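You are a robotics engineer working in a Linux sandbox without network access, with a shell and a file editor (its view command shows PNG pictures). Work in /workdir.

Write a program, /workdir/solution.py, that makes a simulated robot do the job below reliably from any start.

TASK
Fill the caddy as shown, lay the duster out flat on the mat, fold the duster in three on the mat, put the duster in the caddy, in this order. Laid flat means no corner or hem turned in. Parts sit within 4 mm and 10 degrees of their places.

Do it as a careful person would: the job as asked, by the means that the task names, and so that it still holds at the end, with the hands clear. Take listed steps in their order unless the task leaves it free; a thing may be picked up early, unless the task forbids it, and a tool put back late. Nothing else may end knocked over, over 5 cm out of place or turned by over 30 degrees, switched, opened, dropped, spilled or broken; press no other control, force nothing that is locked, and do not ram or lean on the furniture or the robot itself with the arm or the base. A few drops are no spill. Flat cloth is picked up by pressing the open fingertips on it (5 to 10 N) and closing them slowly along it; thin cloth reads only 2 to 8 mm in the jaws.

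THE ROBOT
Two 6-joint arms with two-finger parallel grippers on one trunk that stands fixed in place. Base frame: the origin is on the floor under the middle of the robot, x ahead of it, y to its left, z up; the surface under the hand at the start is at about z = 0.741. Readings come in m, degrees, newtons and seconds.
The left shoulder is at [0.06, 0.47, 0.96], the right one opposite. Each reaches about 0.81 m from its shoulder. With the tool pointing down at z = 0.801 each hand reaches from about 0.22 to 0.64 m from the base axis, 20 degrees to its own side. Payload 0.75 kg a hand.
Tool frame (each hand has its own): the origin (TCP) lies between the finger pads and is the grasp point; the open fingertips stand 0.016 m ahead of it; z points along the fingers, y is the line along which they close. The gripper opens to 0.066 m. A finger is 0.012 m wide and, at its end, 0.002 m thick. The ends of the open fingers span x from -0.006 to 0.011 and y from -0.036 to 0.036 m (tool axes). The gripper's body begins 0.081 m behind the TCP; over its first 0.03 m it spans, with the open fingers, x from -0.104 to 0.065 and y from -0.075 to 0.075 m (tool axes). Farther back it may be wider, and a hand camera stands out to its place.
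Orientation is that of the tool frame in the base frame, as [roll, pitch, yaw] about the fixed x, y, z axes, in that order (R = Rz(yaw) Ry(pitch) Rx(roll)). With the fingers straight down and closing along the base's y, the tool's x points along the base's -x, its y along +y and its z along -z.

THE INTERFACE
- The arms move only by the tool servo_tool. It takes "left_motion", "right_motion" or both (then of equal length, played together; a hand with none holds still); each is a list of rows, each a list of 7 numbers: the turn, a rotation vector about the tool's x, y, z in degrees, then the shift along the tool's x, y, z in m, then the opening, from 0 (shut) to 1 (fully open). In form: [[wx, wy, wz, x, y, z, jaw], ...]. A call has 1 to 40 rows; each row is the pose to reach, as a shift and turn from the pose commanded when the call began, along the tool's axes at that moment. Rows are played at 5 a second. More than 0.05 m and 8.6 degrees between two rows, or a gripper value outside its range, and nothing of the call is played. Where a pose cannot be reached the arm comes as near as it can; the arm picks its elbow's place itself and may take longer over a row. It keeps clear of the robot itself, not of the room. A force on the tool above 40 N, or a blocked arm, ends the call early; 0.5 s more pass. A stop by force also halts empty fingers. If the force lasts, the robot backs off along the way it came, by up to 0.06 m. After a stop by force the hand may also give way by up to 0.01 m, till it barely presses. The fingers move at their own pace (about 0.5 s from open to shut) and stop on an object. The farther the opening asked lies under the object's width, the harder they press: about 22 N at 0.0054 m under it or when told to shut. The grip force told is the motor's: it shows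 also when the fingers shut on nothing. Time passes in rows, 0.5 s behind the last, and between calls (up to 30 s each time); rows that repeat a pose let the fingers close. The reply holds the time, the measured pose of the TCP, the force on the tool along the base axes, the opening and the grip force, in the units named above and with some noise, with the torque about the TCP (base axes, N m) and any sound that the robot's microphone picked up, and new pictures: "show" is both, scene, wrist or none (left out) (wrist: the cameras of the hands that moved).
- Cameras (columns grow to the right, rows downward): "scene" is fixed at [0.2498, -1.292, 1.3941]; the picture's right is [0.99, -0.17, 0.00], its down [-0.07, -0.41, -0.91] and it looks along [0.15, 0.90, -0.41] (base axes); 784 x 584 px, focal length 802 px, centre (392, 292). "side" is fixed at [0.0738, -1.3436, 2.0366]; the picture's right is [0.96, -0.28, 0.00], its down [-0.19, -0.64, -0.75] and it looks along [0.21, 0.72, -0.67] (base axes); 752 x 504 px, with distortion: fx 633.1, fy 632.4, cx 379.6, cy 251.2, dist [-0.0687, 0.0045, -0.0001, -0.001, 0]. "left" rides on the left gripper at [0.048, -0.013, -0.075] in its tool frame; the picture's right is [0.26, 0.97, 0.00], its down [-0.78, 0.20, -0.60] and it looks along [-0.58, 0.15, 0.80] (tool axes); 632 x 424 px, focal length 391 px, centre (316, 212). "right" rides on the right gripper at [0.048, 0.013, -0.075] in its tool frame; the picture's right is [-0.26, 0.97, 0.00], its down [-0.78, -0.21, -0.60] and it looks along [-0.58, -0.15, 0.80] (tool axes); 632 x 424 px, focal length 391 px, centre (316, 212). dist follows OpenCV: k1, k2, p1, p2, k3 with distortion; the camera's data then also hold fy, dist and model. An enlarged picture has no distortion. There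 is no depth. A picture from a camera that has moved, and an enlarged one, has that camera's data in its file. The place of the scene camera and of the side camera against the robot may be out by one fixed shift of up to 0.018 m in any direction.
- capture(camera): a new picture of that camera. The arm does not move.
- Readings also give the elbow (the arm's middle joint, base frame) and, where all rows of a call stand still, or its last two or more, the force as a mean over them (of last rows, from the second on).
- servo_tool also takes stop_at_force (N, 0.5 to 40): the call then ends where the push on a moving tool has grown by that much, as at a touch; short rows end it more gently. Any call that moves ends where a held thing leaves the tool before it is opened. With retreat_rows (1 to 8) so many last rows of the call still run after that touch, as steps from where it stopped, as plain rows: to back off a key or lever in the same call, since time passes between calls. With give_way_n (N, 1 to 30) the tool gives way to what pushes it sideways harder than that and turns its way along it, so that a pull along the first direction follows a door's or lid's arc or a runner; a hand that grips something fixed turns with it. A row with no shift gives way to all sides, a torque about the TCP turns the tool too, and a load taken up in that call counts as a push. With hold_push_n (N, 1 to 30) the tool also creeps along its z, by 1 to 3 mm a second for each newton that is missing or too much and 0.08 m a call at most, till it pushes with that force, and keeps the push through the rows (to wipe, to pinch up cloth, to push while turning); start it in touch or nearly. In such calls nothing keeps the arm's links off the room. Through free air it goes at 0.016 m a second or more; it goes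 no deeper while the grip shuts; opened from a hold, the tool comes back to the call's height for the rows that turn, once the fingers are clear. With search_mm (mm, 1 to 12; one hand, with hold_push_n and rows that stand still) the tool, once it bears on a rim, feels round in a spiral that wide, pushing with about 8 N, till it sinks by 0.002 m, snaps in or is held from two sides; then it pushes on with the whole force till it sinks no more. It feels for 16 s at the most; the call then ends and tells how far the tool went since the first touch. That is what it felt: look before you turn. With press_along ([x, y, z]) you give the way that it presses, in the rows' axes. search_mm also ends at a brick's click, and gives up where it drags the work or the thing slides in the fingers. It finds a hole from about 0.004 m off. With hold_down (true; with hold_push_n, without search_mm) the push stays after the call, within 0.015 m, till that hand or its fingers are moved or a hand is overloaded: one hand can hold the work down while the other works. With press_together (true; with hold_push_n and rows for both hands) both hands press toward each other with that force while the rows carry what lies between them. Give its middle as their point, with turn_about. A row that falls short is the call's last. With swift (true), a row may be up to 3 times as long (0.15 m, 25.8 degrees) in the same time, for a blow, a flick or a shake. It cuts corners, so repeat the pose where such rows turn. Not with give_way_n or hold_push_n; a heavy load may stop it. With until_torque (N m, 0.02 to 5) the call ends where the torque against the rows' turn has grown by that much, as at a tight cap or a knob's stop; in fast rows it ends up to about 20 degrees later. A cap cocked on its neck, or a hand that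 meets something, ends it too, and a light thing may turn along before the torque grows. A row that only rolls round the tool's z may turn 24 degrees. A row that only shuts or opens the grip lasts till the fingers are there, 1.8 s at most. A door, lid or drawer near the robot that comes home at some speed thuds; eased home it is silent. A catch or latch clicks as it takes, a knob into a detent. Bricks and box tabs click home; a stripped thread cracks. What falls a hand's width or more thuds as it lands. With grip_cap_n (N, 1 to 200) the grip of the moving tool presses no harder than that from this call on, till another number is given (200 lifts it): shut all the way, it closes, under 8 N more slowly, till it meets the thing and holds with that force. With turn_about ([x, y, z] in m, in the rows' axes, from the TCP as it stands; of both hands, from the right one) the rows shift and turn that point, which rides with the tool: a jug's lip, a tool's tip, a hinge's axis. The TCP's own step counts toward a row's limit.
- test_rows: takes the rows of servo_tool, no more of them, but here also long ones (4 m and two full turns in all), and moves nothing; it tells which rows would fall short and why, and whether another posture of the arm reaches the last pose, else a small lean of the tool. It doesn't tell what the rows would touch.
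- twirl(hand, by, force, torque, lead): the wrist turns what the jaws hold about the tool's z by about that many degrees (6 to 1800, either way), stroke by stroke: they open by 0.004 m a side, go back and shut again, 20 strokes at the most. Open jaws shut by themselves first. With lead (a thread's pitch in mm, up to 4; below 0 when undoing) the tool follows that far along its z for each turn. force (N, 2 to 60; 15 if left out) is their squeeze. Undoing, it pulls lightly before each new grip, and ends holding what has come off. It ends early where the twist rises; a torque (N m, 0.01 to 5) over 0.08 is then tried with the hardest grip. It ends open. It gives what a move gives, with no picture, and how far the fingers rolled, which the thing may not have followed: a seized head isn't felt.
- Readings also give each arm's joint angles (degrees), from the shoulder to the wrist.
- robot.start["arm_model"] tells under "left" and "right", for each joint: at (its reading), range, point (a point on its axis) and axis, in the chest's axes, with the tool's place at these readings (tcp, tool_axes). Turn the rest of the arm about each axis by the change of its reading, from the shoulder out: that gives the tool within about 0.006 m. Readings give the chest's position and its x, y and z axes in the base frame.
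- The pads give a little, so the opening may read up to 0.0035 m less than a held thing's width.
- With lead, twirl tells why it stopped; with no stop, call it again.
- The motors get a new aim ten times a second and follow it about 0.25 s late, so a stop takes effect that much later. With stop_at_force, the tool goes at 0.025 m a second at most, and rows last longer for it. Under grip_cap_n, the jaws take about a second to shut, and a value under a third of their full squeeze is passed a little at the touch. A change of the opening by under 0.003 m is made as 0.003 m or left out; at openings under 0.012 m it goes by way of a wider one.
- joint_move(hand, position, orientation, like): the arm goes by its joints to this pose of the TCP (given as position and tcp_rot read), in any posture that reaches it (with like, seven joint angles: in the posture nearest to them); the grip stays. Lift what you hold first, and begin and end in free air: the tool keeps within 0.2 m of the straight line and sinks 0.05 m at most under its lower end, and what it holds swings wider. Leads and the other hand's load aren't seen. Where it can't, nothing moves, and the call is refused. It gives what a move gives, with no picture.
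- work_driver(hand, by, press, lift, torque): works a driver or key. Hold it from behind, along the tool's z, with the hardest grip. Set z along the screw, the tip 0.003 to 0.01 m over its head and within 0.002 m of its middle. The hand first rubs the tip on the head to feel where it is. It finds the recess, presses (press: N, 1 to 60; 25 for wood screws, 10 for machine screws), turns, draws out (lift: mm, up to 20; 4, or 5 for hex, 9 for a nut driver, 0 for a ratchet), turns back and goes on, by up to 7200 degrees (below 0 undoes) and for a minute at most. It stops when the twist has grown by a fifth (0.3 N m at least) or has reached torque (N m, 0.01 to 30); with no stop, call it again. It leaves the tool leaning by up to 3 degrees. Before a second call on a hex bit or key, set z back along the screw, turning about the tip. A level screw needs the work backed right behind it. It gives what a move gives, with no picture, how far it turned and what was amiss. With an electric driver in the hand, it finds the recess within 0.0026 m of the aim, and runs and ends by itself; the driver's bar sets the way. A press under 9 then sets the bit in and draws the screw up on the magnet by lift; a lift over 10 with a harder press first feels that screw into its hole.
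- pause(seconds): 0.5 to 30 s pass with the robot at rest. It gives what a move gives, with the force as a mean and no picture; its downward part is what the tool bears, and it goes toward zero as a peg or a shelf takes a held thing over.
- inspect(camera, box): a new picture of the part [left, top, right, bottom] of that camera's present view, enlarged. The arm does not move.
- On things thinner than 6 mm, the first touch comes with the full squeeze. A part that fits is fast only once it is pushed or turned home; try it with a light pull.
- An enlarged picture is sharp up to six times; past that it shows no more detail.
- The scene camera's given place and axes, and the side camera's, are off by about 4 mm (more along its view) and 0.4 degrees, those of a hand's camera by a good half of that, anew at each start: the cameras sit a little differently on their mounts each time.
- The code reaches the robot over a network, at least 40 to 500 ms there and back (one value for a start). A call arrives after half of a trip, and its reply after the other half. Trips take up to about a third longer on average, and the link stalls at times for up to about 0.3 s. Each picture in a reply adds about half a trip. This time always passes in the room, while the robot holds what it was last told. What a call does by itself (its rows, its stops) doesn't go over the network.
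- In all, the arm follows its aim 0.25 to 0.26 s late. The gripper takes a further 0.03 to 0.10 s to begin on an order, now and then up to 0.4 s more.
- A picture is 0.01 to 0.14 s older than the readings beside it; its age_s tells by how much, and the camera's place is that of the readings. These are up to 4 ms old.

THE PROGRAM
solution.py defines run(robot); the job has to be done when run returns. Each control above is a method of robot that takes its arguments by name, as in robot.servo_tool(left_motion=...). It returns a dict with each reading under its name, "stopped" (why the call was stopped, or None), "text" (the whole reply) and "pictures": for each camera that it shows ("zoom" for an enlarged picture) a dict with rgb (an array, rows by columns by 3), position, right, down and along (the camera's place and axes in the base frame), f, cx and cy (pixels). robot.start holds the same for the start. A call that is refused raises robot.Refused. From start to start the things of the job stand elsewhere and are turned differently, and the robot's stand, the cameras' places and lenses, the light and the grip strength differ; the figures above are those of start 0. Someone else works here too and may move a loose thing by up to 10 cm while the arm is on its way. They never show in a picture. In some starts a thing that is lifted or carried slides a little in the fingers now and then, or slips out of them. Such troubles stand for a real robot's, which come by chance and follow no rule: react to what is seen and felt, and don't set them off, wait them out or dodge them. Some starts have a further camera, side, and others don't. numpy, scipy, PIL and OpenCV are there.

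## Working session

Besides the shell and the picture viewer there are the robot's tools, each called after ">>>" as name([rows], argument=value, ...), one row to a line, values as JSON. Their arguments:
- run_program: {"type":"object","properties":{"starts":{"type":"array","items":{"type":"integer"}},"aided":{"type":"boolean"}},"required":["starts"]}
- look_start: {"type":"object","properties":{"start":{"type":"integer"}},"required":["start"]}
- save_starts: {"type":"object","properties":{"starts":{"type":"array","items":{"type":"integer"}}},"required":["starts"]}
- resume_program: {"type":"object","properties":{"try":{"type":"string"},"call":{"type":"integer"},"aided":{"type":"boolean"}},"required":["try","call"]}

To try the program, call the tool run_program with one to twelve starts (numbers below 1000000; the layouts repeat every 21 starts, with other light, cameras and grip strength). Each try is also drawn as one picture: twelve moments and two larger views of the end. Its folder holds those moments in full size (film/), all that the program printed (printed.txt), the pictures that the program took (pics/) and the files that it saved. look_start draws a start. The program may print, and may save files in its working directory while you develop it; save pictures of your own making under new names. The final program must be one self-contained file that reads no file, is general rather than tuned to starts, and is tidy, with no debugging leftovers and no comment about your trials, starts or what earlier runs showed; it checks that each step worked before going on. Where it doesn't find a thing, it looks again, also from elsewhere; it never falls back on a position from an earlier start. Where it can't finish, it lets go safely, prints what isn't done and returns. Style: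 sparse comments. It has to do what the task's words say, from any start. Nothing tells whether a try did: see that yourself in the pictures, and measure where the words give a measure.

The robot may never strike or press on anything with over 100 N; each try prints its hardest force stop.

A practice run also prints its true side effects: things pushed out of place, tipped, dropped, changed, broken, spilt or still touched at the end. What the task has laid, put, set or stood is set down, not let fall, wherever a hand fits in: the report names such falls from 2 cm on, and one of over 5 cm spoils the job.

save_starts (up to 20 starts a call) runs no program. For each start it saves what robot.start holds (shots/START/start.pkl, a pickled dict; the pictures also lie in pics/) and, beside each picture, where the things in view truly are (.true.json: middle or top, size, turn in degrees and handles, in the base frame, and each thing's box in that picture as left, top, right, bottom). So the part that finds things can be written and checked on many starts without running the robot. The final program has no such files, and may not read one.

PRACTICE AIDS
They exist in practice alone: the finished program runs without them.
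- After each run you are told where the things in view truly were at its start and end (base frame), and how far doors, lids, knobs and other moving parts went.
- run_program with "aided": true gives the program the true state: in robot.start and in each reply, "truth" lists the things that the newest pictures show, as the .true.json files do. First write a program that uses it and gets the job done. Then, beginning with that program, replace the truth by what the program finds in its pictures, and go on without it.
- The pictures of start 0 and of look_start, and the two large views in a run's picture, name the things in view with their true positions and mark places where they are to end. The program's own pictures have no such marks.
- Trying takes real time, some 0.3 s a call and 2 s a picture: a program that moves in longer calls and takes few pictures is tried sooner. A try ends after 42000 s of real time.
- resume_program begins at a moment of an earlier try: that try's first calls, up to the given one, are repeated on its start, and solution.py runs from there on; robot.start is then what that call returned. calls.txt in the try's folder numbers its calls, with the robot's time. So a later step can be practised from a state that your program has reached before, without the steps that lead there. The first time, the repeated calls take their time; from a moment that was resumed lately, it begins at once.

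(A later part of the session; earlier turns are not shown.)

```bash
cd /workdir && cat src/e_cloth.py
```

```text
SIDE = 0.28
CLOTH = MAT_TOP + 0.002
SCOOP, BITE, FULL_BITE = 0.036, 0.027, 0.032
INSET = BITE / np.sqrt(2)
TWIST = 0.004
WIDE = np.array([0.18, 0.18])
Corner = namedtuple("Corner", "tip inward blunt")


class Outline:
    """The duster as it shows from above."""

    def __init__(self, sights, centre, half, z=CLOTH + 0.002, materials=("duster", "tan")):
        step = 0.001
        points = grid(centre, half, step, z)
        share = sum(sight.view.sample(sight.share(*materials) * sight.free, points) for sight in sights)
        free = sum(sight.view.sample(sight.free, points) for sight in sights)
        mask = ndimage.binary_fill_holes(largest(tidy(share > 0.4 * np.maximum(free, 1), 5, 3)))
        self.area = mask.sum() * step ** 2
        if self.area < 0.001:
            raise Mishap("the duster is not where it was")
        contour = max(cv2.findContours(np.uint8(mask), cv2.RETR_EXTERNAL, cv2.CHAIN_APPROX_NONE)[0], key=len)[:, 0]
        rim = ndimage.gaussian_filter1d(points[contour[:, 1], contour[:, 0], :2], 1.0, axis=0, mode="wrap")
        way = np.r_[0, np.cumsum(np.linalg.norm(np.diff(rim, axis=0), axis=1))]
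        self.rim = np.stack([np.interp(np.arange(0, way[-1], step), way, rim[:, k]) for k in (0, 1)], 1)
        free[[0, -1]] = free[:, [0, -1]] = 0
        self.true = values(ndimage.minimum_filter(free, 7), (self.rim - points[0, 0, :2])[:, ::-1] / step) > 0.5
        self.centre = points[mask][:, :2].mean(0)

    def corners(self, size=30):
        """The tips of the outline, each with the way in along its middle; one that curls up shows only on a larger scale."""
        sense, corners = np.sign(cv2.contourArea(np.float32(self.rim), True)), []
        for leg, widest in ((size, 112), (size + 28, 128), (size, 128)):
            before, after = (unit(np.roll(self.rim, k, 0) - self.rim) for k in (leg, -leg))
            convex = sense * (after[:, 0] * before[:, 1] - after[:, 1] * before[:, 0]) > 0
            angle = np.where(convex, np.degrees(np.arccos(np.clip((before * after).sum(1), -1, 1))), 180)
            tips = (angle == ndimage.minimum_filter1d(angle, 41, mode="wrap")) & (angle < widest)
            for i in np.flatnonzero(tips & ndimage.minimum_filter1d(self.true, 21, mode="wrap")):
                if all(norm(self.rim[i] - corner.tip) > 0.035 for corner in corners):
                    corners.append(Corner(self.rim[i], unit(before[i] + after[i]), widest > 112))
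        return corners

    def corners_toward(self, way):
        """The corners that point that way, the farthest and sharpest first."""
        corners = [corner for corner in self.corners() if corner.inward @ unit(way) < -0.3]
        return sorted(corners, key=lambda corner: 0.03 * corner.blunt - corner.tip @ unit(way))

    def corner_like(self, corner):
        """The corner that was seen from afar, or the outline's end there."""
        found = [other for other in self.corners(20) if norm(other.tip - corner.tip) < 0.03 and other.inward @ corner.inward > 0.6]
        if not found and corner.blunt:
            found = [corner._replace(tip=tip) for tip in self.rim[self.true & (np.linalg.norm(self.rim - corner.tip, axis=1) < 0.015)]]
        if not found:
            raise Mishap("the duster's corner is not where it was")
        other = min(found, key=lambda other: other.tip @ corner.inward)
        return other._replace(inward=unit(corner.inward + other.inward))

    def hem(self, way):
        """The near (-1) or far (1) tips on the left and on the right, if they can be the ends of one hem."""
        pairs = product(self.corners_toward([way, 1])[:2], self.corners_toward([way, -1])[:2])
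        return next(((left, right) for left, right in pairs if left.tip[1] > right.tip[1] + 0.15 and norm(left.tip - right.tip) < SIDE + 0.03), None)

    def box(self):
        """Middle, length, width and the way along the smallest rectangle round it."""
        centre, size, angle = cv2.minAreaRect(np.float32(self.rim))
        return np.array(centre), max(size), min(size), heading(angle + 90 * (size[1] > size[0]))

    def end(self, middle, along):
        """Where the outline begins on this line."""
        ahead, aside = ((self.rim - middle) @ planar(bearing(along))).T
        return middle + along * ahead[np.abs(aside) < 0.012].min(initial=0)

    def lack(self, way=0):
        """How far the outline stays from the corners of its box: of all, or of the near (-1) or far (1) ones."""
        middle, length, width, along = self.box()
        corners = slab((length / 2, width / 2), 0)[:, :2] @ planar(bearing(along)).T
        return max(np.linalg.norm(self.rim - middle - corner, axis=1).min() for corner in corners if way * corner[0] >= 0)

    def is_flat(self, share, slack):
        return self.area > share * SIDE ** 2 and self.lack() < slack

    def is_strip(self):
        _, length, width, _ = self.box()
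        return length > SIDE - 0.02 and 0.085 < width < 0.118 and self.area < 0.39 * SIDE ** 2 and self.lack() < 0.035


def with_tips_at(tip, R, jaw=None):
    return tip + 0.0053 * abs(R[2, 0]) * UP - R @ TIP, R, jaw


def tips_of(arm):
    p, R = arm.aim
    return p + R @ TIP - 0.0053 * abs(R[2, 0]) * UP


def posture(R):
    """The tool's facing, and its lean as a vector."""
    tilt = np.cross(-UP, R[:, 2])
    lean = np.arcsin(min(1, norm(tilt)))
    return bearing(-(turn(-unit(tilt) * lean) @ R)[:2, 0]), np.degrees(lean) * unit(R[:2, 2])


def leaning(facing, lean):
    return tool(facing, norm(lean), bearing(lean))


def level_tool(arm, spots, facing):
    """The tool with both fingertips level, leaning no more than it must to reach the spots."""
    lean = arm.lean_for([at(spot, z) for spot in spots for z in (CLOTH, CLOTH + 0.04)], facing)
    if lean is None:
        raise Mishap(f"the duster is out of the {arm.name} hand's reach")
    return tool(facing, lean)


def best_facing(arm, spot, wanted):
    """The facing next to the wanted one, either way round, with which the hand gets at the spot."""
    radial = arm.facing(spot)
    wanted = radial + wrap(wanted - radial, 180)
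    options = []
    for facing in np.linspace(wanted, radial, 7):
        lean = arm.lean_for([at(spot, CLOTH), at(spot, CLOTH + 0.04)], facing)
        if lean is not None:
            options.append((lean + 0.3 * abs(facing - wanted), facing))
    return min(options, default=(0, radial))[1]


class Duster:
    """Spreads the duster on the mat, folds it and lays it in the caddy."""

    def __init__(self, rig, kit):
        self.rig, self.kit, self.mat = rig, kit, kit.mat
        self.stage, self.insets, self.outward = "loose", {}, {}
        self.spreads = self.slides = self.nudges = self.tucks = self.setbacks = 0
        self.edge = self.mat[0] - MAT_HALF[0]
        self.near = max(min(self.edge + 0.032, 0.375), self.edge + 0.02)
        self.middle = np.array([self.near + SIDE / 2, max(0.0, self.mat[1] - 0.065)])
        self.patch = self.mat[:2] + [0.08, 0.3], np.array([0.16, 0.15])

    def see(self, centre, half):
        """The outline about this place, each hand within reach looking at its side of it."""
        arms = [arm for arm in self.rig.arms if centre[1] * arm.side > -0.18]
        shift = np.array([0, half[1] / 3 * (len(arms) - 1)])
        sights = gaze(self.rig, {arm: (centre + arm.side * shift, half - shift) for arm in arms})
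        outline = Outline(sights, centre, (0.32, 0.32))  #D
        say('see', round(outline.area / SIDE ** 2, 3), outline.true.mean().round(2), np.array(outline.box()[1:3]), round(outline.lack(-1) * 1e3), round(outline.lack(1) * 1e3), [c[0].round(3) for c in outline.corners()]); duster()  #D
        return Outline(sights, centre, (0.32, 0.32))

    def find(self):
        """The outline, looked for where it is expected, then all over the bench, and again if it runs out of view."""
        for centre, half in [self.patch] + [(self.mat[:2] + [0, y], WIDE) for y in (0, 0.35, -0.33)]:
            with suppress(Mishap):
                outline = self.see(centre, half)
                for _ in range(2):
                    if outline.true.mean() < 0.8 or (outline.true.mean() < 0.97 and outline.centre[1] < self.middle[1] + 0.17):
                        outline = self.see(outline.centre, WIDE)
                return outline
        raise Failed("the duster was not found")

    def press(self, poses, force):
        """Bring the fingertips down on the cloth; returns the pushes that give this force."""
        rig = self.rig
        rig.play({arm: arm.path((p + 0.035 * UP, R, jaw), (p + 0.015 * UP,), speed=0.1) for arm, (p, R, jaw) in poses.items()})
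        rig.settle(*poses, within=0.002, tries=2)
        push = dict.fromkeys(poses, force)
        for _ in range(3):
            rig.play({arm: arm.path((pose[0],), speed=0.05) for arm, pose in poses.items()}, push=push)
            lack = {arm: force + 4 - arm.force[2] for arm in poses}
            if max(map(abs, lack.values())) < 3:
                break
            push = {arm: push[arm] + np.clip(lack[arm], -8, 8) for arm in poses}
        return push

    def pinch(self, poses, force=10, sweep=np.zeros(3)):
        """Press, shut and lift a little; returns the hands that came up empty."""
        rig, push = self.rig, self.press(poses, force)
        paths = {}
        for arm in poses:
            (p, R), jaws = arm.aim, np.linspace(arm.jaw, 0.24, int(arm.jaw / (0.08 if sweep.any() else 0.16)))[1:]
            drift = OPENING / 2 * (sweep - abs(R[2, 1]) * UP)
            paths[arm] = [(p + (arm.jaw - max(jaw, 0.1)) * drift, R, jaw) for jaw in np.r_[jaws, 0, 0]]
        rig.play(paths, push=push)
        for _ in range(2):
            if rig.stopped or not all(arm.squeeze > 2 and arm.gap < 0.014 for arm in poses):
                rig.play({arm: [arm.aim + (0.0,)] for arm in poses}, push=push)
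        for _ in range(2):
            if rig.play({arm: arm.path((at(arm.aim[0], pose[0][2] + 0.012), None, 0.0), speed=0.03) for arm, pose in poses.items()}, touch=True):
                break
        say('pinch', [(arm.gap, arm.squeeze) for arm in poses])  #D
        return [arm for arm in poses if arm.gap < 0.0006]

    def stand_back(self, *busy):
        for arm in self.rig.arms:
            if arm not in busy and norm(arm.aim[0] - park(arm)[0]) > 0.02:
                self.rig.move(arm, (at(arm.aim[0], max(arm.aim[0][2], 0.9)),), park(arm))

    def wipe(self, arm, spot, stroke, z, force, facing):
        """Press the fingertips on the cloth and slide it along."""
        R = level_tool(arm, [spot, spot + stroke], facing)
        p, _, _ = with_tips_at(at(spot, z), R)
        go(self.rig, arm, (at(p, 0.88), R, 0.0))
        push = self.press({arm: (p, R, 0.0)}, force)
        self.rig.play({arm: arm.path((p + at(stroke, 0),), speed=0.04)}, push=push)
        show(arm, 'wiped')  #D
        self.lift([arm], 0.08)

    def nudge(self, outline, arm, corner):
        """Slide the duster by its far side till the near corner lies well on the mat."""
        outer = outline.rim[(outline.rim @ [0.6, 0.8 * arm.side]).argmax()]
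        spot = outer + 0.05 * unit(outline.centre - outer)
        stroke = np.clip(1.3 * (self.edge + 0.035 - corner.tip[0]), 0.03, 0.085) * heading(8 * arm.side)
        say('nudge', spot, stroke)  #D
        self.wipe(arm, spot, stroke, CLOTH - 0.001, 5, arm.facing(spot))

    def slide(self, outline):
        """Draw the flat duster toward its place by its leading side; returns False if no hand can."""
        middle, _, _, along = outline.box()
        shift, swing = self.middle - middle, wrap(-bearing(along), 90)
        # It trails like a cart, so a hold to one side of its way turns it as well.
        aside = np.clip(swing / (1 - np.exp(-norm(shift) / 0.24)), -35, 35)
        lead = heading(bearing(shift) - aside)
        spot = outline.end(middle, -lead) - 0.024 * lead
        stroke = self.middle + planar(swing) @ (spot - middle) - spot
        reach = lambda arm, share: norm(spot + share * stroke - arm.shoulder[:2])
        ways = [(share, -reach(arm, 0), arm) for arm, share in product(self.rig.arms, np.linspace(0.3, 1, 15))
                if max(reach(arm, 0), reach(arm, share)) < 0.65]
        if not ways or not within(spot, self.mat, MAT_HALF - 0.008):
            return False
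        share, _, arm = max(ways, key=lambda way: way[:2])
        say('slide', arm.name, spot, stroke, share, round(swing), round(aside))  #D
        self.wipe(arm, spot, share * stroke, CLOTH - 0.001, 5, arm.facing(spot + share * stroke * (reach(arm, share) > reach(arm, 0))))
        self.patch = middle + share * shift, np.array([0.16, 0.165])
        return True

    def take_corners(self, corners, first=BITE):
        """Each hand looks at its corner from close by and scoops it up along the diagonal."""
        rig, corners = self.rig, dict(corners)
        self.insets, self.outward = {}, {arm: -corner.inward for arm, corner in corners.items()}

        def scoop(arm, bite):
            tip, inward, _ = corners[arm]
            spot = tip + (bite - SCOOP / 2) * inward
            R = level_tool(arm, [spot], best_facing(arm, spot, bearing(inward) + 90))
            return with_tips_at(at(spot, max(self.kit.floor(spot), MAT_TOP) + 0.001), R, SCOOP / OPENING)

        self.stand_back(*corners)
        for bite in (first, FULL_BITE, FULL_BITE, FULL_BITE):
            poses = {arm: scoop(arm, bite) for arm in corners}
            rig.play({arm: arm.path((p + R @ [0.035, 0, -0.085] + 0.02 * norm(R[:2, 2]) * UP, R, 1.0), rest=1) for arm, (p, R, _) in poses.items()})
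            for arm, corner in corners.items():
                corners[arm] = Outline([Sight(rig.look(arm.name))], corner.tip, (0.09, 0.09)).corner_like(corner)
                say('corner', corner.tip, round(bearing(corner.inward)), corner.blunt, ((corners[arm].tip - corner.tip) * 1e3).round(), round(bearing(corners[arm].inward)), corners[arm].blunt)  #D
            # Each miss draws the corner outward; off the mat, the outer finger finds no ground.
            if self.insets and any(corner.tip[0] < self.edge - 0.005 for corner in corners.values()):
                break
            empty = self.pinch({arm: scoop(arm, bite) for arm in corners})
            self.insets.update(dict.fromkeys(corners, bite / np.sqrt(2)))
            corners = {arm: corners[arm] for arm in empty}
            if not corners:
                return
            self.lift(empty, 0.02)
        raise Mishap("the duster's corner could not be picked up")

    def carry(self, ways, facings=None, step=0.022):
        """Lead the fingertips through these points, leaning outward where the reach calls for it."""
        ways = {arm: np.array([tips_of(arm)] + list(way)) for arm, way in ways.items()}
        legs = np.max([np.linalg.norm(np.diff(way, axis=0), axis=1) for way in ways.values()], 0)
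        marks = np.r_[0, np.cumsum(np.maximum(np.ceil(legs / step), 1))]
        rows = np.arange(1, marks[-1] + 1)
        paths = {}
        for arm, way in ways.items():
            tips = np.stack([np.interp(rows, marks, way[:, k]) for k in range(3)], 1)
            facing, lean = posture(arm.aim[1])
            faces = facing + wrap((facings or {}).get(arm, facing) - facing) * rows / rows[-1]
            leans = np.outer(1 - rows / rows[-1], lean)
            outward = np.array([heading(arm.facing(tip)) for tip in tips])
            extra = np.array([self.extra_lean(arm, *row) for row in zip(tips, faces, leans, outward)])
            extra = (extra - 4.0 * np.abs(rows[:, None] - rows)).max(1)
            paths[arm] = [with_tips_at(tip, leaning(*row), arm.jaw) for tip, *row in zip(tips, faces, leans + extra[:, None] * outward)]
        self.rig.play(paths)
        say('carried', [(arm.gap, arm.force.round(0)) for arm in ways])  #D
        if self.rig.stopped or min(arm.gap for arm in ways) < 0.0005:
            raise Mishap("the duster slipped")

    @staticmethod
    def extra_lean(arm, tip, facing, lean, outward):
        for extra in range(80):
            total = lean + extra * outward
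            R = leaning(facing, total)
            if arm.stretch(tip - R @ TIP, R) <= EASY_REACH + (FULL_REACH - EASY_REACH) * min(norm(total) / 38, 1) ** 2:
                return extra
        raise Mishap(f"the {arm.name} hand cannot take the duster that far")

    def lift(self, arms, rise):
        self.rig.play({arm: arm.path((arm.aim[0] + rise * UP - 0.04 * at(arm.aim[1][:2, 2], 0),), speed=0.12) for arm in arms})

    def put(self, slides, z=CLOTH, width=0.025, force=5, skim=0.025):
        """Set the pinches down, wipe them out as the fingers open, and skim on to lay the tips flat."""
        spots = {arm: with_tips_at(at(tips_of(arm), z), arm.aim[1])[0] for arm in slides}
        push = dict.fromkeys(slides, force)
        self.rig.play({arm: arm.path((spot,), speed=0.06) for arm, spot in spots.items()}, push=push)
        self.rig.play({arm: [(spots[arm] + k / 6 * at(slide, 0), arm.aim[1], min(k / 3, 1) * width / OPENING) for k in range(1, 7)]
                       for arm, slide in slides.items()}, push=push)
        if skim:
            self.rig.play({arm: arm.path((spots[arm] + at(slide + skim * unit(slide), 0),), speed=0.05) for arm, slide in slides.items()}, touch=True)
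        self.lift(slides, 0.06)

    def fetch(self, corner):
        """Draw the duster over to where both hands reach its near corners."""
        arm = self.rig.left
        self.take_corners({arm: corner})
        start, goal = tips_of(arm), at([0.41, self.middle[1] - 0.08], CLOTH + 0.012)
        self.carry({arm: [at([start[0] + 0.015, start[1] + 0.35 * (goal[1] - start[1])], goal[2]), goal]}, {arm: -55}, step=0.03)
        self.put({arm: 0.025 * heading(-125)})

    def trail(self, arm):
        """Let the duster hang from one hand, and lay it out across the mat."""
        tail, end = at(self.middle + [0.09, -0.03 * arm.side], 1.1), at(self.middle + [-0.12, 0.13 * arm.side], CLOTH + 0.012)
        self.carry({arm: [at(tips_of(arm), 1.0), tail, at(0.2 * tail + 0.8 * end, 0.82), end]}, {arm: 45 * arm.side}, step=0.025)
        self.put({arm: 0.025 * unit([-1, arm.side])})

    def shake_out(self, outline):
        """Take whichever corner is best in reach, and trail the duster by it."""
        ways = [(norm(corner.tip - arm.shoulder[:2]) + 0.1 * corner.blunt + (self.kit.floor(corner.tip) > MAT_TOP), arm, corner)
                for corner in outline.corners() for arm in self.rig.arms]
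        if not ways:
            raise Mishap("no corner of the duster shows")
        _, arm, corner = sorted(ways, key=lambda way: way[0])[self.setbacks // 3 % min(len(ways), 3)]
        self.take_corners({arm: corner})
        self.trail(arm)

    def hands(self, x, z, shift=0.0):
        return {arm: at([x + inset - INSET + arm.side * TWIST, self.middle[1] + shift + arm.side * (SIDE / 2 - inset - 0.002)], z)
                for arm, inset in self.insets.items()}

    def lead(self, *stops, **options):
        """Both hands, a duster's width apart, go through these pairs of x and z."""
        stops = [self.hands(*stop) for stop in stops]
        self.carry({arm: [stop[arm] for stop in stops] for arm in self.rig.arms}, **options)

    def square_on(self):
        """The facings for a hem that runs straight across; corners taken from the far side turn over."""
        facings = {arm: posture(arm.aim[1])[0] - 90 * arm.side * (self.outward[arm][0] > 0) for arm in self.rig.arms}
        return {arm: facing + wrap(45 * arm.side - facing, 180) for arm, facing in facings.items()}

    def spread(self, corners):
        """Let the duster hang from two corners, then lay it down toward the robot."""
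        self.take_corners(zip(self.rig.arms, corners))
        start, far, end = np.mean([tips_of(arm)[0] for arm in self.rig.arms]), min(self.near + 0.35, 0.69), self.near + INSET + 0.012
        self.lead((0.6 * start + 0.4 * far, 0.93), (far, CLOTH + 0.29), facings=self.square_on(), step=0.03)
        fault(self.rig, None, 'spread')  #D
        self.lead((far - 0.04, CLOTH + 0.245), (end + 0.08, CLOTH + 0.03), (end, CLOTH + 0.012), step=0.025)
        self.put({arm: 0.025 * unit([-1, arm.side]) for arm in self.rig.arms})

    def fold(self, corners):
        """Pleat the duster: the far third stays, the middle one is laid out over it, the near one back over that."""
        third, start, shift = SIDE / 3, 0.275, 0.010
        crease, top = start - INSET + 2 * third + 0.004, 2 * third - INSET
        self.take_corners(zip(self.rig.arms, corners), FULL_BITE)
        self.lead((start, CLOTH + 0.015), facings=self.square_on(), step=0.015)
        self.lead((start + 0.35 * top, CLOTH + 0.5 * top), (crease - 0.01, CLOTH + top - 0.01, shift),
                  (crease + 0.03, CLOTH + top - 0.015, shift), step=0.02)
        self.lead((crease + third + 0.009, CLOTH + third - INSET + 0.008, shift), step=0.015)
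        self.lead((crease + third - 0.03, CLOTH + third - INSET + 0.005, shift), (crease + INSET + 0.005, CLOTH + 0.02, shift), step=0.012)
        self.put({arm: 0.025 * unit([-1, arm.side]) for arm in self.rig.arms}, z=CLOTH + 0.002, force=3)

    def take_strip(self, outline):
        """Scoop up all three layers at the folded duster's end; returns the way along it."""
        rig, arm, width = self.rig, self.rig.right, 0.052
        middle, _, _, along = outline.box()
        along = along * np.sign(along @ (middle - arm.shoulder[:2]))
        facing = bearing(along) - 90

        def scoop(end):
            spot = end + (width / 2 - 0.005) * along
            R = turn(np.radians(5) * at(heading(facing), 0)) @ level_tool(arm, [spot], facing)
            return with_tips_at(at(spot, CLOTH - 0.001 + width / 2 * abs(R[2, 1])), R, width / OPENING)

        end, self.outward = outline.end(middle, along), {arm: -along}
        p, R, _ = scoop(end)
        go(rig, arm, (p + R @ [0.035, 0, -0.085], R, 1.0), rest=1)
        close = Outline([Sight(rig.look(arm.name))], end + 0.02 * along, (0.09, 0.09))
        say('end', end, ((close.end(middle, along) - end) * 1e3).round(1), (close.centre - middle) @ planar(90) @ along)  #D
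        if norm(close.end(middle, along) - end) > 0.015 or abs((close.centre - middle) @ planar(90) @ along) > 0.025:
            raise Mishap("the folded duster is not where it was")
        if self.pinch({arm: scoop(close.end(middle, along))}, 12, 0.7 * at(along, 0)):
            raise Mishap("the folded duster could not be picked up")
        return along

    def stow(self, outline):
        """Let the folded duster hang from one end, and lay it along the tray."""
        arm = self.rig.right
        self.kit.find_caddy()
        along = self.take_strip(outline)
        start, way = tips_of(arm)[:2], self.kit.caddy[3]
        over = lambda x, z: placed(np.array([x, -0.006, TRAY_FLOOR - CADDY_TOP + z]), self.kit.tray)
        self.carry({arm: [at(start + 0.015 * along, 0.80)]}, step=0.025)
        closeup(self.rig, at(start, 0.765), 'raised')  #D
        self.carry({arm: [at(start + 0.04 * along - [0.03, 0], 1.0), at(start - [0.06, 0], 1.11)]}, step=0.025)
        fault(self.rig, arm, 'hung')  #D
        self.carry({arm: [over(-0.02, 0.365), over(0.16, 0.31)]}, {arm: way - 90}, step=0.015)
        closeup(self.rig, over(0.1, 0.15), 'above', 0.18)  #D
        self.carry({arm: [over(0.145, 0.265), over(-0.085, 0.04), over(-0.108, 0.02)]}, step=0.015)
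        closeup(self.rig, over(0, 0.02), 'down', 0.18)  #D
        self.put({arm: -0.018 * heading(way)}, z=TRAY_FLOOR + 0.005, force=3, skim=0)

    def tuck(self, slack):
        """Look into the tray and draw in what hangs over its rim; returns the stage that the duster was found at."""
        arm, sights = self.rig.right, next(self.kit.caddy_views(), None)
        if not sights:
            raise Mishap("the caddy does not show")
        tray, axes = self.kit.tray[:2], planar(self.kit.caddy[3])
        try:
            outline = Outline(self.kit.hide_seated(sights), tray, (0.3, 0.25), CADDY_TOP + 0.002, ("duster",))
        except Mishap:
            return "loose"
        local = (outline.rim - tray) @ axes
        beyond = np.abs(local) - TRAY_HALF
        i, axis = np.unravel_index(beyond.argmax(), beyond.shape)
        say('tray', round(outline.area / SIDE ** 2, 3), local.min(0), local.max(0), outline.true.mean().round(2)); duster()  #D
        if not slack < beyond[i, axis] < 0.07:
            return "done" if beyond[i, axis] <= slack else "loose"
        spot = tray + axes @ np.clip(local[i], 0.025 - TRAY_HALF, TRAY_HALF - 0.025)
        stroke = -min(beyond[i, axis] + 0.008, 0.05) * np.sign(local[i, axis]) * axes[:, axis]
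        self.wipe(arm, spot, stroke, TRAY_FLOOR + 0.006, 3, best_facing(arm, spot, self.kit.caddy[3]))
        return "stowed"

    def release(self):
        """Lay down what the hands still hold, and raise them open."""
        holding = [arm for arm in self.rig.arms if arm.jaw == 0 and arm.gap > 0.0005]
        if len(holding) == 1 and tips_of(holding[0])[2] > 0.82:
            self.stand_back(*holding)
            self.trail(holding[0])
        elif holding:
            self.carry({arm: [at(tips_of(arm), self.kit.floor(tips_of(arm)) + 0.014)] for arm in holding})
            if all(self.kit.floor(tips_of(arm)) <= MAT_TOP for arm in holding):
                self.put({arm: 0.025 * self.outward[arm] for arm in holding})
        self.rig.play({arm: arm.path((None, None, 1.0), (at(arm.aim[0], max(arm.aim[0][2], 0.86)),)) for arm in self.rig.arms})

    def step(self):
        """Do what the duster's looks call for, so that a spoilt step is done again."""
        if self.stage == "stowed":
            self.tucks += 1
            self.stage = self.tuck(0.003 + 0.002 * self.tucks)
            return
        outline = self.find()
        middle, _, _, along = outline.box()
        near, far, leads = outline.hem(-1), outline.hem(1), outline.corners_toward([-0.7, -1])
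        self.patch = outline.centre, WIDE
        if self.stage == "folded" and outline.is_strip():
            self.stow(outline)
            self.stage, self.tucks = "stowed", 0
            return
        self.stage, share = "loose", outline.area / SIDE ** 2
        stuck = self.setbacks % 3 == 2 and (share < 0.7 or self.setbacks > 6)
        short = [(arm, corner) for arm, corner in zip(self.rig.arms, near or ()) if corner.tip[0] < self.edge + 0.004]
        if short and self.nudges < 2 and (share > 0.9 or self.setbacks):
            self.nudges += 1
            return self.nudge(outline, *min(short, key=lambda pair: pair[1].tip[0]))
        self.nudges, ease = 0, max(self.spreads - 1, 0)
        in_place = norm(middle - self.middle) < 0.035 and all(within(point, self.mat, MAT_HALF) for point in outline.rim[::5])
        if in_place and near and abs(wrap(bearing(along), 90)) < 8 and outline.is_flat(0.948 - 0.007 * ease, 0.0185 + 0.003 * ease):
            dump((self.rig, self.kit, self), 'flat')  #D
            self.stage = "flat"
            self.fold(near)
            self.stage, self.patch = "folded", (np.array([0.49, self.middle[1]]), np.array([0.08, 0.165]))
            dump((self.rig, self.kit, self), 'folded')  #D
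        elif not in_place and outline.is_flat(0.92, 0.03) and self.slides < 5 and self.slide(outline):
            self.slides += 1
        elif outline.centre[1] > self.middle[1] + 0.17 and leads and not stuck:
            self.fetch(leads[0])
            self.patch = self.middle + [0.01, 0.05], np.array([0.17, 0.19])
        elif (near or far) and not stuck:
            # A near corner that is turned in falls out when the duster hangs from the far ones.
            self.spread(far if far and (not near or (self.spreads and outline.lack(-1) > outline.lack(1) + 0.008)) else near)
            self.patch, self.spreads = (self.middle, np.array([0.16, 0.165])), min(self.spreads + 1, 4)
            self.setbacks += share < 0.6
        else:
            self.shake_out(outline)
            self.patch = self.middle, WIDE
            self.setbacks += 1

    def finish(self):
        upset = False
        for _ in range(24):
            try:
                if upset:
                    self.release()
                upset = False
                self.step()
            except Mishap as mishap:
                print(mishap)
                say('MISHAP', mishap)  #D
                upset, self.setbacks = True, self.setbacks + 1
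            if self.stage == "done":
                return
        raise Failed("the duster could not be brought further")
```

```bash
cd /workdir && ls runs | tail -40 && cat exp/stages.py && cat exp/ends.py && cat exp/e21.py && cat exp/e15.py && cat build.sh && cat src/f_run.py
```

```text
027_start146
028_start146
029_start146
030_start146
031_start168
031_start169
031_start172
031_start173
031_start175
031_start176
031_start179
031_start180
031_start182
031_start185
031_start186
031_start187
032_start210
032_start211
032_start212
032_start213
032_start214
032_start215
032_start216
032_start217
032_start218
032_start219
032_start220
032_start221
033_start168
033_start169
033_start172
033_start173
033_start180
033_start182
034_start169
034_start170
034_start171
034_start180
034_start181
034_start183
"""stages.py RUN first last : flat (both hands), folded and end picture of each try"""
import sys,glob,cv2,json; sys.path.insert(0,'/workdir/exp')
from tools import montage
ims=[];lab=[]
for d in sorted(glob.glob(f'/workdir/runs/{sys.argv[1]}_start*'))[int(sys.argv[2]):int(sys.argv[3])]:
    fs=sorted(f for f in glob.glob(d+'/pics/*.png') if 'left' in f or 'right' in f)
    z=[json.load(open(f[:-3]+'json')) for f in fs]
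    z=[(j.get('position') or j.get('pos'))[2] for j in z]
    pairs=[i for i in range(len(fs)-1) if 'left.png' in fs[i] and 'right.png' in fs[i+1] and z[i]>0.98 and z[i+1]>0.98]
    for f,n in ((fs[pairs[-2]],'flat'),(fs[pairs[-2]+1],'flat'),(fs[pairs[-1]+1],'folded'),(fs[-1],'end')):
        ims.append(cv2.imread(f)[:, 60:572]); lab.append(d.split('start')[1]+' '+n)
montage(ims,'/tmp/m%s.png'%sys.argv[2],4,400,lab)
"""ends.py RUN cols width : last picture of each try"""
import sys,glob,cv2; sys.path.insert(0,'/workdir/exp')
from tools import montage
ims=[];lab=[]
for d in sorted(glob.glob(f'/workdir/runs/{sys.argv[1]}_start*')):
    ims.append(cv2.imread(sorted(glob.glob(d+'/pics/*_right.png'))[-1])); lab.append(d.split('start')[1])
montage(ims,'/tmp/m.png',int(sys.argv[2]),int(sys.argv[3]),lab)
V=dict(steps=8,once=1,top=[0.085,0.105,0.125][{169:0,170:1,171:2,180:0,181:1,183:2}.get(START,0)],over=0.012,over2=0.008)
def main(robot):
    rig=Rig(robot); kit=Kit(rig,*survey_bench(rig)); D=Duster(rig,kit)
    try: D.finish(); print('done')
    except Failed as e: say('FAILED',e); print(e)
    say('caddy',kit.tray)
main=plain
cat src/a_core.py src/b_bench.py src/c_sight.py src/d_parts.py src/e_cloth.py exp/harness.py exp/parts1.py $1 > solution.py
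def run(robot):
    rig, kit, duster = Rig(robot), None, None
    try:
        kit = Kit(rig, *survey_bench(rig))
        dump((rig, kit), 'survey')  #D
        for part in PARTS:
            kit.fit_in(part)
        dump((rig, kit), 'filled')  #D
        duster = Duster(rig, kit)
        duster.finish()
        print("done")
    except Exception as failure:
        steps = ["fill the caddy", "lay the duster flat", "fold the duster", "put the duster in the caddy"]
        done = {"loose": 1, "flat": 2}.get(duster.stage, 3) if duster else 0
        print(f"{failure}; not done: {', '.join(steps[done:])}")
        say('FAILED', failure)  #D
        if kit:
            with suppress(Exception):
                (duster or kit).release()
    with suppress(Failed):
        rig.play({arm: arm.path(park(arm)[:2]) for arm in rig.arms})
```

```bash
cd /workdir && cat src/a_core.py && cat exp/cl.py && cat exp/tools.py
```

```text
"""Fill the care kit caddy, then spread, fold and stow the duster."""
import re
from collections import namedtuple
from contextlib import suppress
from functools import lru_cache
from itertools import islice, product

import cv2
import numpy as np
from scipy import ndimage
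from scipy.spatial import cKDTree
from scipy.spatial.transform import Rotation

BENCH = 0.740
MAT_TOP = BENCH + 0.003
BENCH_RGB = np.array([180.0, 170.0, 150.0])
MAT_RGB = np.array([80.0, 105.0, 85.0])
MAT_HALF = np.array([0.1847, 0.2497])
OPENING = 0.066
TIP = np.array([0.0035, 0.0, 0.016])
WRIST = 0.200
EASY_REACH = 0.562
FULL_REACH = 0.588
UP = np.array([0.0, 0.0, 1.0])
JOINTS = [0, 1, 3, 4, 5, 6]
# How far each joint gives per N m.
GIVE = np.radians([0.17, 0.17, 0.09, 0.43, 0.27, 0.54])


class Failed(Exception):
    """A step could not be done."""


class Mishap(Failed):
    """A step went wrong, and is worth another try."""


def unit(v):
    v = np.asarray(v, float)
    return v / (np.linalg.norm(v, axis=-1, keepdims=True) + 1e-12)


def norm(v):
    return float(np.linalg.norm(v))


def turn(vector):
    return cv2.Rodrigues(np.asarray(vector, float))[0]


def turn_of(matrix):
    return Rotation.from_matrix(matrix).as_rotvec()


def heading(degrees):
    return np.array([np.cos(np.radians(degrees)), np.sin(np.radians(degrees))])


def bearing(v):
    return float(np.degrees(np.arctan2(v[1], v[0])))


def wrap(degrees, period=360.0):
    return (degrees + period / 2) % period - period / 2


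def at(xy, z):
    return np.array([xy[0], xy[1], z], float)


def planar(degrees):
    c, s = heading(degrees)
    return np.array([[c, -s], [s, c]])


def tool(facing, lean=0.0, toward=None):
    """Fingers down, closing across `facing`, along which the camera looks; they lean that way, or `toward`."""
    toward = facing if toward is None else toward
    return Rotation.from_euler("ZYZ", [toward, -lean, facing - toward], degrees=True).as_matrix() @ np.diag([-1.0, 1.0, -1.0])


class Arm:
    """One arm: its readings, what it was told, and the corrections that give its true pose."""

    def __init__(self, name, start):
        model = start["arm_model"][name]
        chest = np.array(start["chest position"])
        self.name = name
        self.side = 1.0 if name == "left" else -1.0
        self.zero = np.radians(model["at"])[JOINTS]
        self.limits = np.radians(np.array(model["range"])[JOINTS] + [1, -1]).T
        self.limits[0, 2] = np.radians(16)
        self.points = np.array(model["point"])[JOINTS] + chest
        self.axes = unit(np.array(model["axis"])[JOINTS])
        self.home = np.array(model["tcp"]) + chest, Rotation.from_matrix(np.array(model["tool_axes"]).T).as_matrix()
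        self.shoulder = self.points[1]
        self.offset = np.zeros(6)
        self.mount = np.zeros(6)
        self.read(start)
        self.jaw = 1.0
        # Per joint: the error of `told` and the friction against its usual size, with their covariance.
        self.play = np.tile([0.0, 1.0], (6, 1))
        self.doubt = np.tile(np.diag([0.0, 0.3 ** 2]), (6, 1, 1))
        self.resync()
        picture = start["pictures"][name]
        p, R = self.reading
        self.eye = R.T @ (picture["position"] - p), R.T @ axes_of(picture)

    def chain(self, q):
        R, t = np.eye(3), np.zeros(3)
        axes, points = [], []
        for axis, point, angle in zip(self.axes, self.points, q - self.zero):
            axes.append(R @ axis)
            points.append(R @ point + t)
            step = turn(axis * angle)
            t = t + R @ (point - step @ point)
            R = R @ step
        return R @ self.home[0] + t, R @ self.home[1], np.array(axes), np.array(points)

    def forward(self, q):
        return self.chain(q)[:2]

    def jacobian(self, q):
        p, _, axes, points = self.chain(q)
        return np.vstack([np.cross(axes, p - points).T, axes.T])

    def inverse(self, p, R, q):
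        q = np.array(q, float)
        for _ in range(40):
            p1, R1, axes, points = self.chain(q)
            error = np.r_[p - p1, turn_of(R @ R1.T)]
            if np.abs(error).max() < 2e-6:
                break
            J = np.vstack([np.cross(axes, p1 - points).T, axes.T])
            step = np.linalg.solve(J.T @ J + 1e-6 * np.eye(6), J.T @ error)
            q += step * min(1.0, 0.4 / np.abs(step).max())
            q[2] = max(q[2], np.radians(18))
        return q

    def read(self, reply):
        get = lambda key: np.array(reply[f"{self.name}_{key}"], float)
        self.reading = get("position"), Rotation.from_euler("xyz", get("tcp_rot"), degrees=True).as_matrix()
        self.q = self.inverse(*self.reading, np.radians(get("joint angles"))[JOINTS])
        self.gap = float(get("finger_gap"))
        self.squeeze = float(get("gripper_force"))
        self.force = np.array(reply.get(f"{self.name}_mean force", get("wrist_force")), float)

    def resync(self):
        """Take the present pose as the commanded one, as the robot does after a stop."""
        self.told = self.reading
        self.aim_q = self.q.copy()
        self.slip = np.zeros(6)
        self.play[:, 0] = 0
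        self.doubt[:, 0, :] = self.doubt[:, :, 0] = 0
        self.doubt[:, 0, 0] = np.radians(0.6) ** 2

    def drag(self, q):
        """The usual sag and friction of the joints, as angles."""
        p, R = self.forward(q)
        lever = max(norm((p - 0.12 * R[:, 2] - self.shoulder)[:2]), 0.3) - 0.35
        return np.radians([0, -4.2 * lever, 0, 0, 0, 0]), np.radians([0.14, 0.75 + 2.2 * lever, 0.45, 0.25, 0.35, 0.15])

    def learn(self):
        """Update the friction model from where a move through free air has ended."""
        sag, friction = self.drag(self.q)
        lag = self.inverse(*self.told, self.q) - self.q - sag
        for j in np.flatnonzero(np.abs(self.slip) > 0.99):
            h = np.array([1.0, self.slip[j] * friction[j]])
            P = self.doubt[j] + np.diag([np.radians(0.12) ** 2, 0.03 ** 2])
            gain = P @ h / (h @ P @ h + np.radians(0.2) ** 2)
            self.play[j] += gain * np.clip(lag[j] - h @ self.play[j], -0.025, 0.025)
            self.doubt[j] = P - np.outer(gain, h @ P)
        self.play[:, 1] = np.clip(self.play[:, 1], 0.3, 2.2)

    @property
    def pose(self):
        return self.forward(self.q + self.offset)

    @property
    def aim(self):
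        return self.forward(self.aim_q + self.offset)

    def within_limits(self, p, R):
        q = self.inverse(p, R, self.zero) - self.offset
        return np.abs(q - q.clip(*self.limits)).max() == 0

    def facing(self, xy):
        return bearing(np.asarray(xy)[:2] - self.shoulder[:2])

    def stretch(self, p, R):
        return norm(p - WRIST * R[:, 2] - self.shoulder)

    def lean_for(self, tips, facing, toward=None, least=0.0, most=38.0):
        """The smallest lean with which the fingertips reach all these points with ease, or just."""
        for lean in np.arange(least, most + 0.1, 1.0):
            R = tool(facing, lean, toward)
            stretch = max(self.stretch(tip - R @ TIP, R) for tip in tips)
            if stretch <= EASY_REACH + (FULL_REACH - EASY_REACH) * min(lean / 38, 1) ** 2:
                return float(lean)
        return None

    def path(self, *stops, speed=0.18, spin=33.0, rows=None, rest=0):
        """Rows (place, axes, jaw) from the present aim through the stops; None keeps a value."""
        p0, R0 = self.aim
        jaw0, out = self.jaw, []
        for stop in stops:
            p, R, jaw = (tuple(stop) + (None, None))[:3]
            p = p0 if p is None else np.asarray(p, float)
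            R = R0 if R is None else R
            jaw = jaw0 if jaw is None else jaw
            swing = self.swing(p0, R0, p, R)
            n = rows or int(np.ceil(max(1, 5 * norm(p - p0) / speed, 5 * swing[0] / spin)))
            for t in np.arange(1, n + 1) / n:
                out.append((p0 + (p - p0) * t, swing[1](t), jaw0 + (jaw - jaw0) * t))
            p0, R0, jaw0 = p, R, jaw
        return out + out[-1:] * rest

    def swing(self, p0, R0, p1, R1):
        """Angle and course of a turn that keeps the wrist's roll off its end stops."""
        f0, f1 = (bearing([R[1, 1], -R[0, 1]]) for R in (R0, R1))
        a0, a1 = self.facing(p0), self.facing(p1)
        yaw = np.radians(wrap(f1 - a1) - wrap(f0 - a0) + wrap(a1 - a0))
        rest = turn_of(R0.T @ turn(-yaw * UP) @ R1)
        return np.degrees(np.hypot(yaw, norm(rest))), lambda t: turn(t * yaw * UP) @ R0 @ turn(t * rest)

    def commands(self, path, push=None):
        """Commanded poses for a path of true poses, with sag and friction made up for."""
        aim, slip, out = self.aim_q, self.slip, []
        for p, R, jaw in path:
            q = self.inverse(p, R, aim + self.offset) - self.offset
            if norm(self.forward(q + self.offset)[0] - p) > 0.004 or np.abs(q - aim).max() > 1.0:
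                raise Mishap(f"the {self.name} hand cannot reach {p.round(2)}")
            sag, friction = self.drag(q)
            slip = np.clip(slip + 3.0 * (q - aim) / friction, -1, 1)
            aim, told = q, q + sag + self.play[:, 0] + slip * friction * self.play[:, 1]
            if push:
                told = told + GIVE * (self.jacobian(q)[:3].T @ (-push * UP))
            out.append((self.forward(told.clip(*self.limits)), jaw, aim, slip))
        return out


def room(one, other):
    """The space left between two hands at these poses."""
    balls = np.array([[0.0, 0.0, -0.01], [-0.02, 0.0, -0.11], [0.0, 0.0, -0.19]])
    radii = np.array([0.03, 0.082, 0.06])
    a, b = (pose[0] + balls @ pose[1].T for pose in (one, other))
    return float((np.linalg.norm(a[:, None] - b, axis=-1) - radii[:, None] - radii).min())


def axes_of(picture):
    return np.array([picture["right"], picture["down"], picture["along"]], float).T


def rough_gain(rgb):
    """Gains that give the pale parts of a picture the bench's share of red."""
    pixels = cv2.blur(np.asarray(rgb, np.float32), (5, 5))[::3, ::3].reshape(-1, 3)
    pale = pixels[(pixels.min(1) > 0.6 * np.percentile(pixels[:, 1], 90)) & (pixels.max(1) < 1.45 * pixels.min(1))]
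    red = np.median(pale[:, 0] / pale[:, 1]) if len(pale) > 300 else BENCH_RGB[0] / BENCH_RGB[1]
    return np.array([BENCH_RGB[0] / BENCH_RGB[1] / red, 1.0, 1.0])


class View:
    """A picture with the corrected place of its camera."""

    def __init__(self, picture, gain, arm=None, shift=None):
        self.gain = np.float32(gain)
        self.rgb = np.asarray(picture["rgb"], np.float32) * self.gain
        self.f = np.array([picture["f"], picture.get("fy", picture["f"])], float)
        self.centre = np.array([picture["cx"], picture["cy"]], float) - 0.5
        if picture.get("dist") is not None:
            K = np.array([[self.f[0], 0, self.centre[0]], [0, self.f[1], self.centre[1]], [0, 0, 1]])
            self.rgb = cv2.undistort(self.rgb, K, np.array(picture["dist"], float))
        self.given = np.array(picture["position"], float), axes_of(picture)
        self.c, self.C = self.given
        self.arm = arm.name if arm else None
        if arm:
            self.q, self.gap = arm.q.copy(), arm.gap
            self.read = arm.forward(self.q)
            self.correct(arm, arm.offset, arm.mount)
        elif shift is not None:
            self.move(shift)

    def correct(self, arm, offset, mount):
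        p, R = self.tool = arm.forward(self.q + offset)
        swing = R @ self.read[1].T
        self.C = swing @ self.given[1] @ turn(mount[:3])
        self.c = p + swing @ (self.given[0] - self.read[0] + self.given[1] @ mount[3:])

    def move(self, shift):
        self.C, self.c = self.given[1] @ turn(shift[:3]), self.given[0] + shift[3:]

    def project(self, points):
        local = (np.asarray(points, float) - self.c) @ self.C
        return local[..., :2] / np.maximum(local[..., 2:], 1e-4) * self.f + self.centre

    def rays(self, pixels):
        flat = (np.asarray(pixels, float) - self.centre) / self.f
        return np.concatenate([flat, np.ones(flat.shape[:-1] + (1,))], -1) @ self.C.T

    def onto(self, pixels, z):
        rays = self.rays(pixels)
        return self.c + rays * ((z - self.c[2]) / np.minimum(rays[..., 2:], -1e-3))

    def inside(self, pixels, margin=0):
        h, w = self.rgb.shape[:2]
        u, v = pixels[..., 0], pixels[..., 1]
        return (u >= margin) & (u <= w - 1 - margin) & (v >= margin) & (v <= h - 1 - margin)

    def sample(self, image, points, outside=0):
        """The image's values at a grid of points in the room."""
        uv = np.clip(self.project(points), -1e4, 1e4).astype(np.float32)
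        return cv2.remap(image, uv[..., 0], uv[..., 1], cv2.INTER_LINEAR, borderValue=outside)


class Rig:
    """The robot, moved and seen in true coordinates."""

    def __init__(self, robot):
        self.robot = robot
        self.left, self.right = self.arms = [Arm(name, robot.start) for name in ("left", "right")]
        self.fixed = {name: np.zeros(6) for name in ("scene", "side") if name in robot.start["pictures"]}
        self.gain = {name: rough_gain(picture["rgb"]) for name, picture in robot.start["pictures"].items()}
        self.stopped = None

    def view(self, name, picture):
        if name in self.fixed:
            return View(picture, self.gain[name], shift=self.fixed[name])
        return View(picture, self.gain[name], getattr(self, name))

    def look(self, name):
        return self.view(name, self.robot.capture(camera=name)["pictures"][name])

    def play(self, paths, push=None, touch=False):
        """Play {arm: rows}; returns False if the robot stopped early."""
        n = max(len(path) for path in paths.values())
        paths = {arm: path + path[-1:] * (n - len(path)) for arm, path in paths.items()}
        free = push is None and not touch
        push = push or {}
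        rooms = [room(*poses) for poses in zip(*(paths.get(arm, [arm.aim] * n) for arm in self.arms))]
        if min(rooms) < min(0, room(self.left.aim, self.right.aim) - 0.005):
            raise Mishap("the hands would meet")
        for _ in range(3):
            if self.send(self.subdivide({arm: arm.commands(path, push.get(arm)) for arm, path in paths.items()})):
                for arm in paths if free else ():
                    arm.learn()
                return True
            # With a straight elbow, friction alone can read as an overload: go on more slowly.
            if not (free and "limit" in self.stopped and any(arm.q[2] < np.radians(60) for arm in paths)):
                break
            done = np.argmin(sum(np.array([norm(row[0] - arm.pose[0]) + 0.1 * norm(row[1] - arm.pose[1]) for row in path])
                                 for arm, path in paths.items()))
            paths = {arm: arm.path(*path[done:], rows=2) for arm, path in paths.items()}
        return False

    def send(self, plans):
        for first in range(0, len(next(iter(plans.values()))), 40):
            motions = {}
            for arm, plan in plans.items():
                p0, R0 = arm.told
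                motions[arm.name + "_motion"] = [
                    np.r_[np.degrees(turn_of(R0.T @ R)), R0.T @ (p - p0), np.clip(jaw, 0, 1)].tolist()
                    for (p, R), jaw, _, _ in plan[first:first + 40]]
            try:
                reply = self.robot.servo_tool(**motions)
            except self.robot.Refused as refusal:
                raise Mishap(f"a move was refused: {refusal}") from None
            for arm in self.arms:
                arm.read(reply)
            # A row that falls short ends the call and stays the commanded one.
            short = re.search(r"out of reach.*?row (\d+)", reply["text"])
            for arm, plan in plans.items():
                arm.told, arm.jaw, arm.aim_q, arm.slip = plan[first:first + (int(short[1]) if short else 40)][-1]
                if reply["stopped"]:
                    arm.resync()
            self.stopped = reply["stopped"] or (short and short[0])
            if short: say('SHORT', reply["text"][short.start() - 11:].split('\n')[0])  #D
            if self.stopped:
                return False
        return True

    @staticmethod
    def subdivide(plans):
        """Split the rows that are too long for the robot."""
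        out = {arm: [] for arm in plans}
        last = {arm: arm.told for arm in plans}
        for step in zip(*plans.values()):
            moves = [(row[0][0] - last[arm][0], turn_of(last[arm][1].T @ row[0][1])) for arm, row in zip(plans, step)]
            n = int(np.ceil(max(max(norm(d) / 0.048, np.degrees(norm(w)) / 8.3, 1) for d, w in moves)))
            for arm, row, (d, w) in zip(plans, step, moves):
                p, R = last[arm]
                out[arm] += [((p + d * k / n, R @ turn(w * k / n)),) + row[1:] for k in range(1, n + 1)]
                last[arm] = row[0]
        return out

    def move(self, arm, *stops, **options):
        return self.play({arm: arm.path(*stops, **options)})

    def settle(self, *arms, within=0.0015, tries=3):
        """Nudge the joints till the tools are where they were aimed."""
        for _ in range(tries):
            plans = {}
            for arm in arms:
                if norm(arm.pose[0] - arm.aim[0]) > within:
                    error, told = arm.aim_q - arm.q, arm.inverse(*arm.told, arm.q)
                    slip = np.where(np.abs(error) > np.radians(0.12), np.sign(error), arm.slip)
                    told = told + error + 0.8 * (slip - arm.slip) * arm.drag(arm.q)[1] * arm.play[:, 1]
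                    plans[arm] = [(arm.forward(told.clip(*arm.limits)), arm.jaw, arm.aim_q, slip)]
            if not plans or not self.send(self.subdivide(plans)):
                return
            for arm in plans:
                arm.learn()


"""Compact cloth log: cl.py run"""
import glob,re,ast,sys
for d in sorted(glob.glob(f'runs/{sys.argv[1]}_*')):
    out=[]
    for l in open(d+'/notes.txt'):
        n=l[1:l.find(' ')]; l=l[l.find(']')+2:].strip()
        m=re.match(r'(\w*) ?duster (\[\[.*\]\]) ([\d.]+) ([\d.]+)',l)
        if m:
            if m[1]: continue
            c=ast.literal_eval(m[2]); c.sort(key=lambda p:p[0]); nn=sorted(c[:2],key=lambda p:-p[1])
            out.append('T%s z%d,%d x%d,%d'%(m[3],*[round((p[2]-.743)*1e3) for p in nn],*[round(p[0]*1e3) for p in nn]))
        elif l.startswith('see'): out.append(f'\n  [{n}] see'+l.split()[1]+' '+re.search(r'\[(.*?)\]',l)[1])
        elif l.startswith('skim'): out.append('sk%s'%l.split(']')[0].split()[-1])
        elif l.startswith('pinch'): out.append('p'+''.join('+' if float(g)>0.0005 else '0' for g in re.findall(r'\(([\d.e-]+),',l)))
        elif l.startswith(('SKIM','MISHAP','FAULT','CRASH','FAILED','tray','STOPPED','SHORT')): out.append(l[:90])
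        elif l.startswith('checkpoint f'): out.append(l[11:].upper())
    print(d[5:],' '.join(out))
import numpy as np, cv2, pickle, json, glob, os
from scipy.spatial.transform import Rotation as Rot
np.set_printoptions(precision=4, suppress=True, linewidth=170)
def loadpic(path):
    p=json.load(open(path[:-4]+'.json'))
    for k in('position','right','down','along'): p[k]=np.array(p[k])
    p['rgb']=cv2.imread(path)[:,:,::-1].copy()
    return p
def montage(files,out,cols=4,w=474,labels=None):
    ims=[]
    for i,f in enumerate(files):
        im=cv2.imread(f) if isinstance(f,str) else f
        h=int(w*0.72)
        s=min(w/im.shape[1],h/im.shape[0])
        im=cv2.resize(im,None,fx=s,fy=s,interpolation=cv2.INTER_AREA)
        c=np.zeros((h,w,3),np.uint8); c[:im.shape[0],:im.shape[1]]=im[:h,:w]
        t=labels[i] if labels else (os.path.basename(f)[:-4] if isinstance(f,str) else str(i))
        cv2.putText(c,str(t),(5,20),0,0.6,(0,0,255),2); ims.append(c)
    while len(ims)%cols: ims.append(np.zeros_like(ims[0]))
    cv2.imwrite(out,np.vstack([np.hstack(ims[k:k+cols]) for k in range(0,len(ims),cols)]),[cv2.IMWRITE_JPEG_QUALITY,88] if out.endswith('jpg') else [])
if __name__=='__main__':
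    import sys
    montage(sys.argv[4:],sys.argv[1],int(sys.argv[2]),int(sys.argv[3]))
```

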